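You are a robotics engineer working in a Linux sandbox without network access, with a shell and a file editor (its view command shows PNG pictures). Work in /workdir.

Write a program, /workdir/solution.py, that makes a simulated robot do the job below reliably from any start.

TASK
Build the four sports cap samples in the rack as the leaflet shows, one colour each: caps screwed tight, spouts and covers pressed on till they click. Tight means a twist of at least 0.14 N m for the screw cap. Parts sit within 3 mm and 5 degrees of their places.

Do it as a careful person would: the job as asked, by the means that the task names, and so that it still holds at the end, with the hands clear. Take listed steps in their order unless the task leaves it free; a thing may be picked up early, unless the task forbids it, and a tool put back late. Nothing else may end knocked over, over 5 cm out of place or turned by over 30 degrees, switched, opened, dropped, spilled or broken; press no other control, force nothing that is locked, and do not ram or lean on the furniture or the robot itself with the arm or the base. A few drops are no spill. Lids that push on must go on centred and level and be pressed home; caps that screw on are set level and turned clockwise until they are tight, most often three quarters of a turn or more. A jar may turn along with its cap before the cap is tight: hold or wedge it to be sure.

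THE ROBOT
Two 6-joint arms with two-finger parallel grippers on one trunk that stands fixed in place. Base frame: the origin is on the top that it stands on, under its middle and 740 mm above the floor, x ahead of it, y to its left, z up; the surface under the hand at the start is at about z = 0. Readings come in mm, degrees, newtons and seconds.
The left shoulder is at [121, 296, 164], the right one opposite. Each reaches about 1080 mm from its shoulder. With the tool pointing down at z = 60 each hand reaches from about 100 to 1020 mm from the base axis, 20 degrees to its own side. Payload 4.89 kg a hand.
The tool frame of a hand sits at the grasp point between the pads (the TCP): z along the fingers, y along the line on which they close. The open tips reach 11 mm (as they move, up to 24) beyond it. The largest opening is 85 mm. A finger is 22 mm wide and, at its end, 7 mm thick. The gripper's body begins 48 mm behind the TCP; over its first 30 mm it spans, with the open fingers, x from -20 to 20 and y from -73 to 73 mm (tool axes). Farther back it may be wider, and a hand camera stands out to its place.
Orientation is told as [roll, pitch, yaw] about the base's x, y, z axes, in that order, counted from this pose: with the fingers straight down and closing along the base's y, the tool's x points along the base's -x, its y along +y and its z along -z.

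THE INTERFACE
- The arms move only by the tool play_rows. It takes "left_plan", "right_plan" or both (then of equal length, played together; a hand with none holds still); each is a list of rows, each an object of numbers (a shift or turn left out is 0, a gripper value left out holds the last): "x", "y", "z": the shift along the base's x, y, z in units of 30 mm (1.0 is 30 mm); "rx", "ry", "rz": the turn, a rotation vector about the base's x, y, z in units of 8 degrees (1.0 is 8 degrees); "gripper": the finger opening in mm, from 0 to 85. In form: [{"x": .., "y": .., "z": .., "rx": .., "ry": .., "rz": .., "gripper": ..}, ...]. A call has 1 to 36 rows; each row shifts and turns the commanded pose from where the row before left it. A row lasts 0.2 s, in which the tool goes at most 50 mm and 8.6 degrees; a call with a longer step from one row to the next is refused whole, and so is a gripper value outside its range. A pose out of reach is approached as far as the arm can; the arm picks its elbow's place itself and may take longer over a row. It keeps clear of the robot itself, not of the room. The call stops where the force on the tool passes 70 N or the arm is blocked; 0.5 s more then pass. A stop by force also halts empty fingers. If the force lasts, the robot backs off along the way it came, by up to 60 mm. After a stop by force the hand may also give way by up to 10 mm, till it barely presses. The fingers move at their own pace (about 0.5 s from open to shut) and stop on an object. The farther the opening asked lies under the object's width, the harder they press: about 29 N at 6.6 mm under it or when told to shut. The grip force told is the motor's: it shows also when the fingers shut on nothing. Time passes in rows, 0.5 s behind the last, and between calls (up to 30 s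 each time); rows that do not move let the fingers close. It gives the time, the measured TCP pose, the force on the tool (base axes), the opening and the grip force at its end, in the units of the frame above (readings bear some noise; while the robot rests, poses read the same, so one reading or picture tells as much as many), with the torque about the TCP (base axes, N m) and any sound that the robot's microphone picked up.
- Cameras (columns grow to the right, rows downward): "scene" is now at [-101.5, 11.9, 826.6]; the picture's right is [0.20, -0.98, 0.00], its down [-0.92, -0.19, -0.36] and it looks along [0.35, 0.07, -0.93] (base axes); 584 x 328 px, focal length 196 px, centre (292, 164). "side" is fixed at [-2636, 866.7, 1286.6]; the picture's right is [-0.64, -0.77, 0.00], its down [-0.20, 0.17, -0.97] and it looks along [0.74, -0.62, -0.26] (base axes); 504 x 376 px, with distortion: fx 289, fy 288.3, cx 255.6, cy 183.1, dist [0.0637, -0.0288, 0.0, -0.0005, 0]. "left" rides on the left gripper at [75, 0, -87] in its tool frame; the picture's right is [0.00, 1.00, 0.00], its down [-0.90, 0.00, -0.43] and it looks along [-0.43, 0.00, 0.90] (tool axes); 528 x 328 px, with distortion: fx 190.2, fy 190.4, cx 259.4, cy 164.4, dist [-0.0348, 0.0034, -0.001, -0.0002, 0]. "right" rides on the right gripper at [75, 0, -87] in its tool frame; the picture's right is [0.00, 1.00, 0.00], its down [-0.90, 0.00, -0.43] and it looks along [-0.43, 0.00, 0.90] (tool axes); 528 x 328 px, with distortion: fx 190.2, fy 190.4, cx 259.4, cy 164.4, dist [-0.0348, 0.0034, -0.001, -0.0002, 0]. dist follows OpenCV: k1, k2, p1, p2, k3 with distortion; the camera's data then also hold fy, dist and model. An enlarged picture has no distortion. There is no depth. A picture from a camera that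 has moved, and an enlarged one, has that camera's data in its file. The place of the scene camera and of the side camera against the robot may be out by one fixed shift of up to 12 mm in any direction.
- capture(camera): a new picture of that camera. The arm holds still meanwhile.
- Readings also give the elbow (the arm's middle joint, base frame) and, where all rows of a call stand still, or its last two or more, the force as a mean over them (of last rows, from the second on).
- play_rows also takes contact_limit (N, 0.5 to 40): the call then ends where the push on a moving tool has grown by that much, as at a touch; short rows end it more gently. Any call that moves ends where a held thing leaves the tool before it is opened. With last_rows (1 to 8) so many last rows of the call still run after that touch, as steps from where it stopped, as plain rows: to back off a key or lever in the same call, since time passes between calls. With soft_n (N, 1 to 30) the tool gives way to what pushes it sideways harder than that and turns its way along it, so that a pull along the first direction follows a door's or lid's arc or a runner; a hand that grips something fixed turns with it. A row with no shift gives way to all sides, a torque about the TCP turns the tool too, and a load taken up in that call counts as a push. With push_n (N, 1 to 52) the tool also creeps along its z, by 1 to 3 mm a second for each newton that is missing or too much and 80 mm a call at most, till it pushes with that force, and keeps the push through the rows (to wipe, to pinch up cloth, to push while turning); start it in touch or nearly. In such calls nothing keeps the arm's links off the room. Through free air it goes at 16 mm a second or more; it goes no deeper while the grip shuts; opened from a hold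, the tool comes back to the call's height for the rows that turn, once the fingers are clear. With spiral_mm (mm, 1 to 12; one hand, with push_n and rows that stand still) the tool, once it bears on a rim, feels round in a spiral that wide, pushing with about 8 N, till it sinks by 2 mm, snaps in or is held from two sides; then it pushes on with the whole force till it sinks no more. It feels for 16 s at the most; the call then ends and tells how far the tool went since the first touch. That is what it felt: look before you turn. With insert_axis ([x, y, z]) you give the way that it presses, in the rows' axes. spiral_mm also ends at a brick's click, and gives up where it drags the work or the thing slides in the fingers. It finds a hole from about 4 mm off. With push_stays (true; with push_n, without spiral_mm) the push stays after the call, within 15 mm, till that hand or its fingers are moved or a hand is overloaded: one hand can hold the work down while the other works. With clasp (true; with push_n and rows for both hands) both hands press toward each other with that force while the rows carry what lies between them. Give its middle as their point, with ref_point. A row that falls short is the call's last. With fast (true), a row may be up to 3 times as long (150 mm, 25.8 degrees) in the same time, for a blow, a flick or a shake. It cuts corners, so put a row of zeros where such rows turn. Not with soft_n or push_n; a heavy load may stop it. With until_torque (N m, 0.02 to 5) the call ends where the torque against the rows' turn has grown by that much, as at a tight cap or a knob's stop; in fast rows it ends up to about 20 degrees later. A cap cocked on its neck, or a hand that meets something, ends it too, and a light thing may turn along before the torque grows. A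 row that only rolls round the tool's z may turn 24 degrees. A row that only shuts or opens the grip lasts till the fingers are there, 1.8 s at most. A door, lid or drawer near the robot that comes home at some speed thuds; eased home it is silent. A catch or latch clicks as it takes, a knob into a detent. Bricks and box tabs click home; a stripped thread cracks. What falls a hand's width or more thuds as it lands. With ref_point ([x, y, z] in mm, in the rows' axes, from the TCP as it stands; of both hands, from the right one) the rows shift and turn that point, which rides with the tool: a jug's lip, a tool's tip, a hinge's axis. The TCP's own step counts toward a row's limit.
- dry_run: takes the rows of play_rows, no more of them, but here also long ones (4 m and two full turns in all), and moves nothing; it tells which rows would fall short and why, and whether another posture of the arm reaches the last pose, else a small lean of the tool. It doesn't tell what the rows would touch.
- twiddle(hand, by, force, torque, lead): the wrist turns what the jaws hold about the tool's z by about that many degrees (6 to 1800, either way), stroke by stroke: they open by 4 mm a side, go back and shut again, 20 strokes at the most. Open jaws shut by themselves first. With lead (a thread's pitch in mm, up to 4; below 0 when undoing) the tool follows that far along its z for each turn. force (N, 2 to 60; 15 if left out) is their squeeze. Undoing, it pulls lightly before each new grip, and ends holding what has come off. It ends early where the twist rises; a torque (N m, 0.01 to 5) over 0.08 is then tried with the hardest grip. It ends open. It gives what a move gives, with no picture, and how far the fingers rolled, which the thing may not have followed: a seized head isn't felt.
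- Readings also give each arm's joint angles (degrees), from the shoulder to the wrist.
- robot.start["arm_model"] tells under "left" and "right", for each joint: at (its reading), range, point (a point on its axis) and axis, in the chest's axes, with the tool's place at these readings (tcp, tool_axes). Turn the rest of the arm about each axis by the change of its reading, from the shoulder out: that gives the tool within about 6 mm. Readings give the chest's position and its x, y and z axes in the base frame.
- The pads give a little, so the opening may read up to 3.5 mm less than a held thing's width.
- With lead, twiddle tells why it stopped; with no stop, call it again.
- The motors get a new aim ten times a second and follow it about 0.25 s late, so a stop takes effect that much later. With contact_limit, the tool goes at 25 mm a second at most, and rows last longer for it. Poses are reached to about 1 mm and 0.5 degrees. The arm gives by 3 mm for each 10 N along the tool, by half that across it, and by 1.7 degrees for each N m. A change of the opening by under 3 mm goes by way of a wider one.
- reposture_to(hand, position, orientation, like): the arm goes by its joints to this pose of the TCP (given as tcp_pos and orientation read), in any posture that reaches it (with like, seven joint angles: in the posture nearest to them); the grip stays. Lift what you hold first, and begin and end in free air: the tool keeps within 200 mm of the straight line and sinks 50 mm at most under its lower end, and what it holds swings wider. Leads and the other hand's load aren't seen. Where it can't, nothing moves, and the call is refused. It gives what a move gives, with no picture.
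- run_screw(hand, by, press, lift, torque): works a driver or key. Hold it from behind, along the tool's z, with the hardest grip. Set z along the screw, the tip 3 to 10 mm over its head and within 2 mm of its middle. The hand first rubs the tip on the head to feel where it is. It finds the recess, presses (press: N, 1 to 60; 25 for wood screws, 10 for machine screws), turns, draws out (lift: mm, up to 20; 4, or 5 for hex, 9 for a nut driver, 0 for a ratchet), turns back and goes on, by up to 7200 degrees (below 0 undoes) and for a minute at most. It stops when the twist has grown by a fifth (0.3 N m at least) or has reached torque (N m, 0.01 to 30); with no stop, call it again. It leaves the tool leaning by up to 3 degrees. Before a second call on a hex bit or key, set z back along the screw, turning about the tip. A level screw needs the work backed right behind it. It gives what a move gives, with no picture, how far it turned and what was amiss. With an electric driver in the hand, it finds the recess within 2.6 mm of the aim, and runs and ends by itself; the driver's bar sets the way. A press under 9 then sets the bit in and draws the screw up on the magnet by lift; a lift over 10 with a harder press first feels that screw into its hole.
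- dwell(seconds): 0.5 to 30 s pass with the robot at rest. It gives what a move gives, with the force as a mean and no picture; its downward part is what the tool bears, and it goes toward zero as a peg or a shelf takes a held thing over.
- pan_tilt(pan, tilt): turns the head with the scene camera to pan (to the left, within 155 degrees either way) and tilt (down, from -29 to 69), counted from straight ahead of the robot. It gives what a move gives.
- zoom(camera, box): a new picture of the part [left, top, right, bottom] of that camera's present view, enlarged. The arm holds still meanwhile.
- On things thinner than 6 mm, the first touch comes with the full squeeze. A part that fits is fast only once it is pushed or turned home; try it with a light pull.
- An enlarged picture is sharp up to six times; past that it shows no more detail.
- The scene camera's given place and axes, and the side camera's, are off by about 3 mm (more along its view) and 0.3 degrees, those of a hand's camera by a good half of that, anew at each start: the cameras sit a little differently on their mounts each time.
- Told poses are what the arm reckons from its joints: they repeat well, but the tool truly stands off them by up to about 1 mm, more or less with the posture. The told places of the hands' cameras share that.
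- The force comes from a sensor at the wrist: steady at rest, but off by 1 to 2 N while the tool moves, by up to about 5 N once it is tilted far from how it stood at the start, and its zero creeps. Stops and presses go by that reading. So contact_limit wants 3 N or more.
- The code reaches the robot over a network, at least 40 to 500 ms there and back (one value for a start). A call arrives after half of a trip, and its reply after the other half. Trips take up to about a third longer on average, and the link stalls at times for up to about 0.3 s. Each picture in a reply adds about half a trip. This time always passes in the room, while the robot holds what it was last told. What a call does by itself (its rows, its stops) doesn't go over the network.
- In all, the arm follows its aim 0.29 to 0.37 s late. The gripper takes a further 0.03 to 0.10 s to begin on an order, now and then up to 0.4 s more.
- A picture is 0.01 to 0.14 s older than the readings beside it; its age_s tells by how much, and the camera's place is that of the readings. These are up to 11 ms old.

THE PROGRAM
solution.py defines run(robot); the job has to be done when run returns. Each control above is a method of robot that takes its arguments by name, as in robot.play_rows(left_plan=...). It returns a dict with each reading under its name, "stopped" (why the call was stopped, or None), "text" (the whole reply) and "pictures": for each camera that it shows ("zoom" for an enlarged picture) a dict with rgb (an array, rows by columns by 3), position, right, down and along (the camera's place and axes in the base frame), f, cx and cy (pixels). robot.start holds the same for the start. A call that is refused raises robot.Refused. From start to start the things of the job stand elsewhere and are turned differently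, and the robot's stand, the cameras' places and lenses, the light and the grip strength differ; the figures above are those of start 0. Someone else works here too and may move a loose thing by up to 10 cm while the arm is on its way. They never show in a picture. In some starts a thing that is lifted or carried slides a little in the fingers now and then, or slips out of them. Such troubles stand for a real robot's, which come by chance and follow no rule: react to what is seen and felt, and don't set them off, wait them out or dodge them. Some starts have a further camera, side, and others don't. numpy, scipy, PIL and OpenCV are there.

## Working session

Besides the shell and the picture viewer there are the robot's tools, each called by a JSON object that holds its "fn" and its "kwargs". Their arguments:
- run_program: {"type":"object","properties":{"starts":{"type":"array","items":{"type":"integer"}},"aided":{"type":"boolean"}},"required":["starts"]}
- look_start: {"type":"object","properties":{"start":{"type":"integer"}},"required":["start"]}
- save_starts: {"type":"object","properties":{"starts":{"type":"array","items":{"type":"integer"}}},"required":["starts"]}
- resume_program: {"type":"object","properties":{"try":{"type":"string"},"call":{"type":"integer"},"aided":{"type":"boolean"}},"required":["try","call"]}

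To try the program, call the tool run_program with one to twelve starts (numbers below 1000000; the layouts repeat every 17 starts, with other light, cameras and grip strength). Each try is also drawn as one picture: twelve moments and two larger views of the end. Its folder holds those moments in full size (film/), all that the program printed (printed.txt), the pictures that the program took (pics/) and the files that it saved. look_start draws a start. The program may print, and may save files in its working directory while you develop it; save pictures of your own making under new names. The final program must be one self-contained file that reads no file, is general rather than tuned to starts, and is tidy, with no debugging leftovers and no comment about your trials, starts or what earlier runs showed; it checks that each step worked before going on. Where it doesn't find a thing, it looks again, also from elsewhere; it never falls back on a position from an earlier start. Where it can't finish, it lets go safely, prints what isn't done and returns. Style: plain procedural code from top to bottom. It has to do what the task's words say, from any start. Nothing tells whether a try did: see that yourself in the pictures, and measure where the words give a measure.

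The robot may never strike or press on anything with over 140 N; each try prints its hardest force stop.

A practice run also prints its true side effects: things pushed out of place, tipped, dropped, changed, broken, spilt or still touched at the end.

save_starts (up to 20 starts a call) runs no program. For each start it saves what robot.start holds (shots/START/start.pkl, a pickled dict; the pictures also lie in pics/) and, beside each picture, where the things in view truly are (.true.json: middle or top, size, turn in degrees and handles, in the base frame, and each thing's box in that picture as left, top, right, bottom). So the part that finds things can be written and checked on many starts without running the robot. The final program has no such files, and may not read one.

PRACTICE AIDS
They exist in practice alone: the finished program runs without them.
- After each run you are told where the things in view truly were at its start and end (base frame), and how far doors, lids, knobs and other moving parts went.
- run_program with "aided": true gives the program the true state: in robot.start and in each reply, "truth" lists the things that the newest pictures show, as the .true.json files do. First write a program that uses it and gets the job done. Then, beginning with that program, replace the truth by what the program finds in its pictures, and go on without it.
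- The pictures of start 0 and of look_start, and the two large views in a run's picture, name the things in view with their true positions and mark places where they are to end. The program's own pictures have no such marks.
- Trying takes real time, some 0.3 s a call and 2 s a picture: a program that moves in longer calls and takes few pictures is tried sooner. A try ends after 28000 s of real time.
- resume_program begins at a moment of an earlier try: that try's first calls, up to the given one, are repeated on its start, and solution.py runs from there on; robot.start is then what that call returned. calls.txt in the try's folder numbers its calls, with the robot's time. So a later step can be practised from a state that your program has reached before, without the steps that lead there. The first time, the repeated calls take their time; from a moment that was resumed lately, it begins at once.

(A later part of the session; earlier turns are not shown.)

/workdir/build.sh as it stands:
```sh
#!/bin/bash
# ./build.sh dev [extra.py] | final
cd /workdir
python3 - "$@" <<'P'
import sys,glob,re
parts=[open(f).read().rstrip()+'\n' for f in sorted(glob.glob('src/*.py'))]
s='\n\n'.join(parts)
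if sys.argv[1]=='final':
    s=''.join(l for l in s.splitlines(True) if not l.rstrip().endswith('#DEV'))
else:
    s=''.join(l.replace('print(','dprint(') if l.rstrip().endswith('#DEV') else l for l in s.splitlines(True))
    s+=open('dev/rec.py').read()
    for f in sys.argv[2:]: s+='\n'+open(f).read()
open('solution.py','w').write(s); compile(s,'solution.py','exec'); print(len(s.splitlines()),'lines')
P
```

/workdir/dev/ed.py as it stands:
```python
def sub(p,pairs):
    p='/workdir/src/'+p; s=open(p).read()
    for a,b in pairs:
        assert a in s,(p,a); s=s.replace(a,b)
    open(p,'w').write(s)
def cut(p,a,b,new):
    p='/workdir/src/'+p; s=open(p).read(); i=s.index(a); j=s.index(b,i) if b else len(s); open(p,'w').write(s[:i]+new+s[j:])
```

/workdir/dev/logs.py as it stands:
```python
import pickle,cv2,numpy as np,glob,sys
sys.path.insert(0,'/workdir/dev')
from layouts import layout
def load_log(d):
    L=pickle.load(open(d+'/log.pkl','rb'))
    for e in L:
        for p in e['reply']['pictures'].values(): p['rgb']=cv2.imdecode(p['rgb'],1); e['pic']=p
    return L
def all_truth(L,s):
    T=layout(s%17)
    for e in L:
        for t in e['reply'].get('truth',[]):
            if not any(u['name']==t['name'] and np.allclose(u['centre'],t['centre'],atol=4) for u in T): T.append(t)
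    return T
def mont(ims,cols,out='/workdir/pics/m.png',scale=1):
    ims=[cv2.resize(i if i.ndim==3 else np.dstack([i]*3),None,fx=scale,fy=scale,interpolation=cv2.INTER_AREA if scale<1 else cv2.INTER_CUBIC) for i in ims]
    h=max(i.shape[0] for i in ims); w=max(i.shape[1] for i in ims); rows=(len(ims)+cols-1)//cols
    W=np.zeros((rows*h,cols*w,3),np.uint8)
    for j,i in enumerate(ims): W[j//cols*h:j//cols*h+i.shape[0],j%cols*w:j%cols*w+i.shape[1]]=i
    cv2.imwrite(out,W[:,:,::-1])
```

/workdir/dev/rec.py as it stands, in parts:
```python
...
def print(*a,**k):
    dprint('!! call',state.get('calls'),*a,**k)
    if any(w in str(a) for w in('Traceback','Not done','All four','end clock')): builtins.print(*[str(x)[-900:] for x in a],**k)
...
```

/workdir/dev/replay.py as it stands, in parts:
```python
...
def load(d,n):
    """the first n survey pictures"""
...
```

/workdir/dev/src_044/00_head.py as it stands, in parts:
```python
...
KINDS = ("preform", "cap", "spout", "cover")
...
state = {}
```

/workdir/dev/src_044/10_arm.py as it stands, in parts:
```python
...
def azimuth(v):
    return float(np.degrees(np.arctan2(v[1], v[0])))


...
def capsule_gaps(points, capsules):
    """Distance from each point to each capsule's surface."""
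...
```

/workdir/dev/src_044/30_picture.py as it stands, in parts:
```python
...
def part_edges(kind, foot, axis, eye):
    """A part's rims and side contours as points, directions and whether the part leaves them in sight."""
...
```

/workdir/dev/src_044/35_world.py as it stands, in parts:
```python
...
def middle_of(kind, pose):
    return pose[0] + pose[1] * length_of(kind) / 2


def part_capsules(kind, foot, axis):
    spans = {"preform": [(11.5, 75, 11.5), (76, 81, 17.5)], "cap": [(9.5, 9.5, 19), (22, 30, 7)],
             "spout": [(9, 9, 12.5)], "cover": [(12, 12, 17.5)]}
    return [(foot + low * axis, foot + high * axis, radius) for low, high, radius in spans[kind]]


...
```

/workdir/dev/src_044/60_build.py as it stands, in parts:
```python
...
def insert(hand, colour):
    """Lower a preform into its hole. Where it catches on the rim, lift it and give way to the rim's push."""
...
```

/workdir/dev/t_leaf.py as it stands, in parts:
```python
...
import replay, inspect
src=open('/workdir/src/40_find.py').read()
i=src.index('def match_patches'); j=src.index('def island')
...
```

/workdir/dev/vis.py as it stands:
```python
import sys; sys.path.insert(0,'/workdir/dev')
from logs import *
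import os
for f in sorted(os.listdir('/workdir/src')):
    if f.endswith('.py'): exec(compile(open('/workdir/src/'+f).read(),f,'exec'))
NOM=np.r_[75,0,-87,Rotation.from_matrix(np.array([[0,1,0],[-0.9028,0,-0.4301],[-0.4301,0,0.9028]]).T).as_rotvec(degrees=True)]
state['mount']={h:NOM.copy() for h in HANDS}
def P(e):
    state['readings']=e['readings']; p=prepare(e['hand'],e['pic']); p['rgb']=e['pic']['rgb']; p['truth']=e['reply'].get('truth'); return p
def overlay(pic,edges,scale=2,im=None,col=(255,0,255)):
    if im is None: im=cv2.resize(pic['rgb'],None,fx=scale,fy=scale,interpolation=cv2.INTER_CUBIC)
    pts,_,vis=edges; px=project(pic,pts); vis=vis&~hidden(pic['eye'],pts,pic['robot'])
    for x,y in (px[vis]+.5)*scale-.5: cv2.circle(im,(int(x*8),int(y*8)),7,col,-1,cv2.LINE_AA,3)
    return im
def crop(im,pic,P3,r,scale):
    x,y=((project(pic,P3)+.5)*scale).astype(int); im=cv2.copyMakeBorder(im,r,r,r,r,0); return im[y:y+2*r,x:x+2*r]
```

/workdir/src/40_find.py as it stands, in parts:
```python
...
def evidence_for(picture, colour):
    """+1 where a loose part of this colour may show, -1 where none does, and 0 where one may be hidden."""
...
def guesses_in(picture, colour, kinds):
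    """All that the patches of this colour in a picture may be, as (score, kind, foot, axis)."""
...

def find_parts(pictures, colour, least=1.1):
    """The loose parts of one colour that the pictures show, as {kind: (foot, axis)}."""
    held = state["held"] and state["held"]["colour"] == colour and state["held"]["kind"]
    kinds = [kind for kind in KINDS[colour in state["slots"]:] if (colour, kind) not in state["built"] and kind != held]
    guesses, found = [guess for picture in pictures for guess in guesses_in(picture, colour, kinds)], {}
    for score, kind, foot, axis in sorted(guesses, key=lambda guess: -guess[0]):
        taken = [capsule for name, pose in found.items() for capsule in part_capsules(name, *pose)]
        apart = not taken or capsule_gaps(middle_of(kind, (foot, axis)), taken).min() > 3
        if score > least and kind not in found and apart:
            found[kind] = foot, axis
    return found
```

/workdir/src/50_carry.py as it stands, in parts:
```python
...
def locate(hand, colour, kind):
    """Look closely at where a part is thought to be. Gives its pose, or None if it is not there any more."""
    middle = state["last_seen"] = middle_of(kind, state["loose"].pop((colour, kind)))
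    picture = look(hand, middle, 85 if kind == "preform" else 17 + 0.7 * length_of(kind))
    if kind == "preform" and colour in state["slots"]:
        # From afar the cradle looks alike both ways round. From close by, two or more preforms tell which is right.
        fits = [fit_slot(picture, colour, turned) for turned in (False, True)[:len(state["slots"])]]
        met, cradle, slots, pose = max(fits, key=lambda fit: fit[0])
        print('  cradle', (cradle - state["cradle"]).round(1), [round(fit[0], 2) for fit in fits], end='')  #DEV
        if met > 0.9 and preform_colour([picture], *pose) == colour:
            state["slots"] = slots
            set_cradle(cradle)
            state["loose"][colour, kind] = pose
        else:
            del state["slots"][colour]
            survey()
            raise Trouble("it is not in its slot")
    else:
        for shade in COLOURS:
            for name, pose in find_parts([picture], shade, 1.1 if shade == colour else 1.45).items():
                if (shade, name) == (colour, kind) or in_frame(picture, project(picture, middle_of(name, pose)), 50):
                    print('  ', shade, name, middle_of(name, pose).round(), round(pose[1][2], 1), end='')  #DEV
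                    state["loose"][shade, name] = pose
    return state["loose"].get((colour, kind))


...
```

```bash
cd /workdir && grep "== grey" -A16 runs/046_start206/dev.txt | tail -3 | cut -c300-900; cat > dev/t_tmp.py <<'P'
import sys,copy; sys.path.insert(0,'/workdir/dev')
from vis import *
L=pickle.load(open('runs/046_start206/log.pkl','rb')); ims=[]
for i,e in enumerate(L):
    if 146<e['call']<275 and 'locate' in e['tag']:
        state.update(copy.deepcopy(e['state'])); p0=e['reply']['pictures']['zoom']; pic=P(dict(e,pic=dict(p0,rgb=cv2.imdecode(p0['rgb'],1))))
        f=find_parts([pic],'grey'); im=None
        for k,po in f.items(): im=overlay(pic,part_edges(k,*po,pic['eye']),1,im,(255,0,255) if k=='preform' else (0,255,255))
        if im is None: im=pic['rgb'].copy()
        ev=cv2.cvtColor(np.uint8(127+127*evidence_for(pic,'grey')),cv2.COLOR_GRAY2RGB)
        c=np.array([295,398,22.]); ims.append(np.vstack([crop(x,pic,c,105,1) for x in (pic['rgb'],im,ev)]))
        t=[(u['name'],np.round(u['centre']).tolist()) for u in e['reply'].get('truth',[]) if np.hypot(u['centre'][0]-295,u['centre'][1]-398)<70]
        g=sorted(guesses_in(pic,'grey',KINDS),key=lambda g:-g[0])
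        print(e['call'],t,[(k,round(s,2),middle_of(k,(fo,a)).round().tolist(),round(azimuth(a)),round(float(a[2]),2)) for s,k,fo,a in g[:2]],[(k,round(s,2)) for s,k,fo,a in g if k!='preform'][:2])
cv2.imwrite('/tmp/a.png',np.hstack(ims[:7])[...,::-1])
P
export OMP_NUM_THREADS=1 OPENBLAS_NUM_THREADS=1; python3 dev/t_tmp.py
```

```text
 -242.   14.] 0.1   red cover [ 193. -133.   12.] 1.0  width 22.8 lean 56 0 42.0   rack [ 0.  -0.6  0.2] 0.95  foot 19.9  [-1.7  0.9  1.8]   rack [-0.2 -1.  -0. ] 0.73  sample [ 0.1  0.7 -0.6] 0.83


156 [('preform', [284.0, 402.0, 23.0]), ('preform cradle', [267.0, 431.0, 12.0])] [('preform', np.float64(1.27), [284.0, 401.0, 23.0], -14, -0.09), ('cover', np.float64(1.24), [316.0, 393.0, 21.0], 72, 0.09)] [('cover', np.float64(1.24)), ('cover', np.float64(1.22))]
159 [('preform', [284.0, 402.0, 23.0]), ('preform cradle', [267.0, 431.0, 12.0])] [('preform', np.float64(1.02), [282.0, 403.0, 17.0], -14, -0.02), ('cap', np.float64(1.01), [309.0, 398.0, 14.0], 161, -0.57)] [('cap', np.float64(1.01)), ('cover', np.float64(0.99))]
168 [('preform', [284.0, 402.0, 23.0]), ('preform cradle', [267.0, 431.0, 12.0])] [('preform', np.float64(1.18), [285.0, 401.0, 24.0], -11, -0.23), ('preform', np.float64(1.17), [282.0, 403.0, 21.0], -14, -0.06)] [('spout', np.float64(1.02)), ('cap', np.float64(0.99))]
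171 [('preform', [284.0, 402.0, 23.0]), ('preform cradle', [267.0, 431.0, 12.0])] [('cover', np.float64(1.38), [321.0, 393.0, 14.0], -13, 0.0), ('cover', np.float64(1.36), [322.0, 396.0, 25.0], -13, -0.0)] [('cover', np.float64(1.38)), ('cover', np.float64(1.36))]
177 [('preform', [284.0, 402.0, 23.0]), ('preform cradle', [267.0, 431.0, 12.0])] [('cover', np.float64(1.19), [316.0, 396.0, 19.0], 75, -0.09), ('cover', np.float64(1.14), [317.0, 396.0, 20.0], -105, 0.07)] [('cover', np.float64(1.19)), ('cover', np.float64(1.14))]
189 [('preform', [284.0, 402.0, 23.0]), ('preform cradle', [267.0, 431.0, 12.0])] [('cap', np.float64(1.15), [319.0, 392.0, 17.0], 0, 1.0), ('preform', np.float64(1.14), [284.0, 402.0, 22.0], -13, -0.18)] [('cap', np.float64(1.15)), ('cap', np.float64(1.06))]
192 [('preform', [284.0, 402.0, 23.0]), ('preform cradle', [267.0, 431.0, 12.0])] [('preform', np.float64(1.28), [283.0, 402.0, 23.0], -13, -0.11), ('cap', np.float64(1.17), [317.0, 396.0, 17.0], 0, 1.0)] [('cap', np.float64(1.17)), ('cap', np.float64(1.14))]
206 [('preform', [284.0, 402.0, 23.0]), ('preform cradle', [267.0, 431.0, 12.0])] [('preform', np.float64(1.24), [283.0, 402.0, 24.0], -12, -0.19), ('preform', np.float64(1.12), [281.0, 402.0, 23.0], -13, -0.07)] [('cap', np.float64(1.05)), ('cap', np.float64(1.01))]
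209 [('preform', [284.0, 402.0, 23.0]), ('preform cradle', [267.0, 431.0, 12.0])] [('spout', np.float64(1.16), [319.0, 400.0, 16.0], -17, -0.16), ('spout', np.float64(1.16), [319.0, 400.0, 16.0], 163, 0.17)] [('spout', np.float64(1.16)), ('spout', np.float64(1.16))]
212 [('preform', [284.0, 402.0, 23.0]), ('preform cradle', [267.0, 431.0, 12.0])] [('spout', np.float64(1.11), [320.0, 400.0, 16.0], 162, 0.16), ('preform', np.float64(1.1), [284.0, 401.0, 25.0], -16, -0.03)] [('spout', np.float64(1.11)), ('spout', np.float64(1.09))]
221 [('preform', [284.0, 402.0, 23.0]), ('preform cradle', [267.0, 431.0, 12.0])] [('preform', np.float64(1.27), [283.0, 401.0, 24.0], -12, -0.17), ('preform', np.float64(1.09), [282.0, 402.0, 23.0], -13, -0.06)] [('cap', np.float64(1.0)), ('cap', np.float64(0.99))]
224 [('preform', [284.0, 402.0, 23.0]), ('preform cradle', [267.0, 431.0, 12.0])] [('preform', np.float64(1.1), [284.0, 402.0, 22.0], -12, -0.09), ('cap', np.float64(1.08), [314.0, 395.0, 17.0], 0, -1.0)] [('cap', np.float64(1.08)), ('cap', np.float64(1.05))]
239 [('preform', [284.0, 402.0, 23.0]), ('preform cradle', [267.0, 431.0, 12.0])] [('preform', np.float64(1.24), [284.0, 402.0, 24.0], -12, -0.18), ('preform', np.float64(1.13), [280.0, 402.0, 26.0], -13, -0.06)] [('cap', np.float64(1.08)), ('cover', np.float64(1.04))]
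242 [('preform', [284.0, 402.0, 23.0]), ('preform cradle', [267.0, 431.0, 12.0])] [('cover', np.float64(1.3), [323.0, 392.0, 14.0], -14, 0.0), ('cover', np.float64(1.3), [321.0, 396.0, 28.0], -13, -0.01)] [('cover', np.float64(1.3)), ('cover', np.float64(1.3))]
245 [('preform', [284.0, 402.0, 23.0]), ('preform cradle', [267.0, 431.0, 12.0])] [('preform', np.float64(1.15), [284.0, 401.0, 25.0], -15, -0.05), ('preform', np.float64(1.15), [283.0, 401.0, 26.0], -7, -0.29)] [('cover', np.float64(1.09)), ('cover', np.float64(1.01))]
256 [('preform', [284.0, 402.0, 23.0]), ('preform cradle', [267.0, 431.0, 12.0])] [('spout', np.float64(1.2), [320.0, 398.0, 9.0], -101, 0.02), ('cover', np.float64(1.19), [317.0, 395.0, 14.0], -13, -0.11)] [('spout', np.float64(1.2)), ('cover', np.float64(1.19))]
268 [('preform', [284.0, 402.0, 23.0]), ('preform cradle', [267.0, 431.0, 12.0])] [('cap', np.float64(1.16), [319.0, 393.0, 17.0], 0, 1.0), ('preform', np.float64(1.14), [284.0, 403.0, 24.0], -13, -0.19)] [('cap', np.float64(1.16)), ('cap', np.float64(1.09))]
271 [('preform', [284.0, 402.0, 23.0]), ('preform cradle', [267.0, 431.0, 12.0])] [('preform', np.float64(1.13), [284.0, 402.0, 22.0], -12, -0.1), ('cap', np.float64(1.06), [314.0, 396.0, 17.0], 0, -1.0)] [('cap', np.float64(1.06)), ('cap', np.float64(1.06))]
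```

View /tmp/a.png

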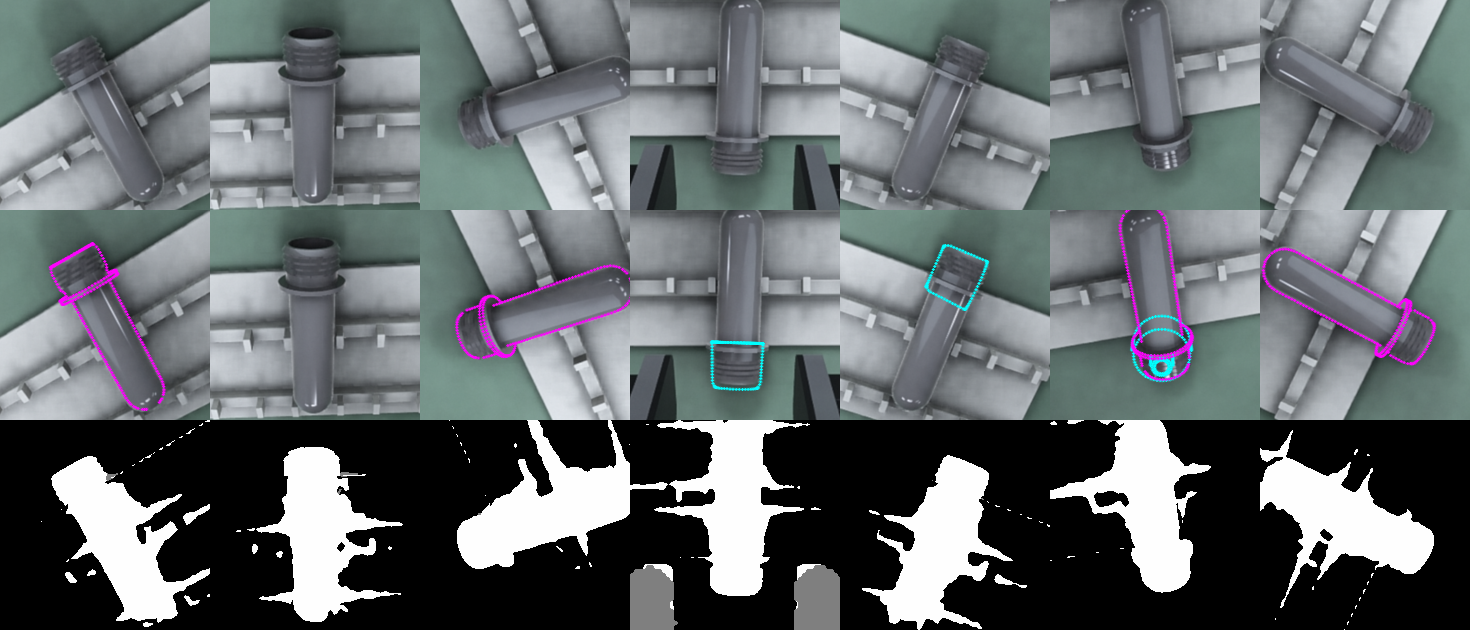

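```bash
cd /workdir && grep -n "find_parts" src/*.py dev/t_find.py dev/mock*.py; cat dev/t_find.py | head -40; python3 - <<'P'
import sys; sys.path.insert(0,'dev')
from ed import *
cut('40_find.py','def find_parts(',None,'''def find_parts(pictures, colour, sought=KINDS):
    """The loose parts of one colour in the pictures, as {kind: (foot, axis)}. Those not sought have to be clearer."""
    held = state["held"] and state["held"]["colour"] == colour and state["held"]["kind"]
    kinds = [kind for kind in KINDS[colour in state["slots"]:] if (colour, kind) not in state["built"] and kind != held]
    guesses, found, scores = [guess for picture in pictures for guess in guesses_in(picture, colour, kinds)], {}, {}
    # A preform's neck alone looks like one of the small parts, so preforms are given a lead.
    for score, kind, foot, axis in sorted(guesses, key=lambda guess: -guess[0] - 0.25 * (guess[1] == "preform")):
        taken = [capsule for name, pose in found.items() for capsule in part_capsules(name, *pose)]
        apart = not taken or capsule_gaps(middle_of(kind, (foot, axis)), taken).min() > 3
        if score > 1.1 and kind not in found and apart:
            found[kind], scores[kind] = (foot, axis), score
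    return {kind: pose for kind, pose in found.items() if kind in sought or scores[kind] > 1.45}
''')
sub('50_carry.py',[("find_parts([picture], shade, 1.1 if shade == colour else 1.45)","find_parts([picture], shade, [kind] if shade == colour else [])")])
P
```

```text
src/40_find.py:295:def find_parts(pictures, colour, least=1.1):
src/45_look.py:61:        for kind, pose in find_parts(pictures, colour).items():
src/50_carry.py:122:            for name, pose in find_parts([picture], shade, 1.1 if shade == colour else 1.45).items():
dev/t_find.py:14:def find_parts2(pics,col):
dev/t_find.py:19:    try: return vis.find_parts(pics,col)
dev/t_find.py:22:    x=D[i]; p,col,c=setup(x); t=time.time(); f=find_parts2([p],col); t=time.time()-t
import sys,time,collections; sys.path.insert(0,'/workdir/dev')
from vis import *
import multiprocessing as mp
D=pickle.load(open('/tmp/data.pkl','rb'))
def setup(x):
    e=x['e']; state.update(copy.deepcopy(e['state'])); p0=e['reply']['pictures']['zoom']; e=dict(e,pic=dict(p0,rgb=cv2.imdecode(p0['rgb'],1))); p=P(e)
    c=np.array(x['t']['centre']); r=x['scale']*8; a,b=x['px']
    lab=p['label'][int(b-r):int(b+r)+1,int(a-r):int(a+r)+1].ravel(); n=np.bincount(lab,minlength=5).astype(float); n[0]=0; n[1]*=.4; col=tuple(SHADES)[n.argmax()]
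    state['loose'].pop((col,x['kind']),None); state['held']=None
    if x['kind']=='preform': state['slots'].pop(col,None)
    state['slots']={c:v for c,v in state['slots'].items() if (c,'preform') in state['loose']}
    return p,col,c
import copy,vis
def find_parts2(pics,col):
    g=vis.guesses_in; state['guesses']=[]
    def rec(*a):
        r=list(g(*a)); state['guesses']+=r; return r
    vis.guesses_in=rec
    try: return vis.find_parts(pics,col)
    finally: vis.guesses_in=g
def one(i):
    x=D[i]; p,col,c=setup(x); t=time.time(); f=find_parts2([p],col); t=time.time()-t
    G=sorted([g for g in state['guesses'] if np.hypot(*(middle_of(g[1],g[2:4])-c)[:2])<30],key=lambda g:-g[0])
    good=lambda k,po: k==x['kind'] and np.linalg.norm(middle_of(k,po)-c)<(6 if x['scale']>1.6 else 12) and abs(np.degrees(np.arccos(np.clip(po[1][2],-1,1)))-x['t']['tilt'])<12
    ok=x['kind'] in f and good(x['kind'],f[x['kind']])
    right=[g for g in G if good(g[1],g[2:4])]; wrong=[g for g in G if not good(g[1],g[2:4])]
    s=lambda g:'%s %.0f z%.0f s%.2f'%(g[1],np.degrees(np.arccos(np.clip(g[3][2],-1,1))),middle_of(g[1],g[2:4])[2],g[0])
    tr=[np.array(u['centre']) for u in p['truth']]
    false=[(k,middle_of(k,po).round().tolist()) for k,po in f.items() if min(np.linalg.norm(middle_of(k,po)-u) for u in tr)>25]
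    return dict(i=i,ok=ok,t=t,col=col,f=f,false=false,margin=(right[0][0] if right else 0)-(wrong[0][0] if wrong else 0),score=right[0][0] if right else 0,err=(middle_of(x['kind'],f[x['kind']])-c) if ok else None,
        txt='%d %s %s %s z%d t%d sc%.1f | %s | %s'%(i,x['run'][4:].replace('start',''),col,x['kind'],c[2],x['t']['tilt'],x['scale'],s(right[0]) if right else '-',s(wrong[0]) if wrong else '-'))
if __name__=='__main__':
    sel=[i for i,x in enumerate(D) if eval(sys.argv[1])] if len(sys.argv)>1 else range(len(D))
    R=mp.Pool(2).map(one,sel,4); pickle.dump(R,open('/tmp/res.pkl','wb'))
    grp=collections.defaultdict(list)
    for r in R: x=D[r['i']]; grp[x['kind'],x['usual'],x['scale']>1.6].append(r)
    for k,g in sorted(grp.items()):
        E=np.array([r['err'] for r in g if r['ok']]+[[0,0,0]])
        print(k,'%d/%d'%(sum(r['ok'] for r in g),len(g)),'t %.1f'%np.mean([r['t'] for r in g]),'margin',np.percentile([r['margin'] for r in g if r['ok']] or [0],[0,10,50]).round(2),'score',np.percentile([r['score'] for r in g if r['ok']] or [0],[0,10,50]).round(2),'err',np.abs(E).max(0).round(1),'false',sum(len(r['false']) for r in g))
    n=0
```

```bash
cd /workdir && export OMP_NUM_THREADS=1 OPENBLAS_NUM_THREADS=1; cat > dev/t_tmp.py <<'P'
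import sys,copy; sys.path.insert(0,'/workdir/dev')
from vis import *
L=pickle.load(open('runs/046_start206/log.pkl','rb'))
for i,e in enumerate(L):
    if 146<e['call']<275 and 'locate' in e['tag']:
        state.update(copy.deepcopy(e['state'])); p0=e['reply']['pictures']['zoom']; pic=P(dict(e,pic=dict(p0,rgb=cv2.imdecode(p0['rgb'],1))))
        print(e['call'],{k:(middle_of(k,po).round().tolist(),round(float(po[1][2]),2)) for k,po in find_parts([pic],'grey',['preform']).items()},end='; ')
P
python3 dev/t_tmp.py; echo; time (timeout 500 python3 dev/t_find.py "x['scale']>0" > /tmp/after2.txt); head -13 /tmp/after2.txt
```

```text
156 {'preform': ([284.0, 401.0, 23.0], -0.09)}; 159 {}; 168 {'preform': ([285.0, 401.0, 24.0], -0.23)}; 171 {}; 177 {}; 189 {'preform': ([284.0, 402.0, 22.0], -0.18)}; 192 {'preform': ([283.0, 402.0, 23.0], -0.11)}; 206 {'preform': ([283.0, 402.0, 24.0], -0.19)}; 209 {'preform': ([283.0, 402.0, 24.0], -0.04)}; 212 {}; 221 {'preform': ([283.0, 401.0, 24.0], -0.17)}; 224 {}; 239 {'preform': ([284.0, 402.0, 24.0], -0.18)}; 242 {'preform': ([284.0, 403.0, 23.0], -0.11)}; 245 {'preform': ([284.0, 401.0, 25.0], -0.05)}; 256 {}; 268 {'preform': ([284.0, 403.0, 24.0], -0.19)}; 271 {'preform': ([284.0, 402.0, 22.0], -0.1)}; 
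('cap', False, np.False_) 45/48 t 1.7 margin [-0.17 -0.04  0.26] score [1.11 1.28 1.55] err [4.9 4.1 9.1] false 3
('cap', False, np.True_) 48/48 t 0.6 margin [0.23 0.26 0.38] score [1.41 1.52 1.59] err [1.5 1.5 0.5] false 0
('cap', True, np.False_) 1/1 t 1.2 margin [0.6 0.6 0.6] score [1.78 1.78 1.78] err [2.1 2.4 0. ] false 1
('cap', True, np.True_) 72/73 t 0.6 margin [0.43 0.56 0.68] score [1.52 1.75 1.84] err [2.8 2.9 0. ] false 0
('cover', False, np.False_) 11/12 t 0.6 margin [0.05 0.09 0.29] score [1.42 1.44 1.63] err [1.9 1.2 0.4] false 0
('cover', False, np.True_) 15/15 t 0.4 margin [0.37 0.45 0.6 ] score [1.53 1.69 1.78] err [1.  0.4 0.4] false 0
('cover', True, np.True_) 43/43 t 0.4 margin [0.47 0.51 0.66] score [1.68 1.71 1.84] err [1.2 0.7 0. ] false 0
('preform', False, np.False_) 90/108 t 2.7 margin [-0.02  0.04  0.25] score [1.11 1.44 1.57] err [4.9 4.9 8.3] false 23
('preform', False, np.True_) 57/62 t 1.8 margin [0.02 0.09 0.36] score [1.24 1.41 1.53] err [2.7 3.8 4.2] false 1
('spout', False, np.False_) 3/5 t 0.5 margin [0.05 0.07 0.14] score [1.48 1.51 1.64] err [0.9 0.7 0.3] false 0
('spout', False, np.True_) 10/10 t 0.4 margin [0.21 0.22 0.3 ] score [1.49 1.49 1.54] err [0.8 0.7 0.3] false 0
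('spout', True, np.False_) 1/1 t 0.9 margin [0.49 0.49 0.49] score [1.89 1.89 1.89] err [1.4 1.8 0. ] false 0
('spout', True, np.True_) 60/60 t 0.4 margin [0.37 0.53 0.71] score [1.6  1.79 1.89] err [1.6 1.  0. ] false 0
real	5m20.106s
user	10m15.921s
sys	0m11.777s
```

```bash
cd /workdir && export OMP_NUM_THREADS=1 OPENBLAS_NUM_THREADS=1; ./build.sh dev && timeout 200 python3 dev/mockrun.py 0 | tail -2; ./build.sh final && grep -c "#DEV" solution.py; awk 'length>120' solution.py | wc -l; cp solution.py dev/final_047.py; rm -rf dev/src_047; cp -r src dev/src_047
```

```text
1994 lines
All four samples are built.
start 0 clock 763 calls 339 cpu 10 L L L L L 342 312 12 L 336 318 12 L 156 156 156 156 30 12 L 48 126 126 126 126 102 12 L L L L L R R R
1946 lines
0
0
```

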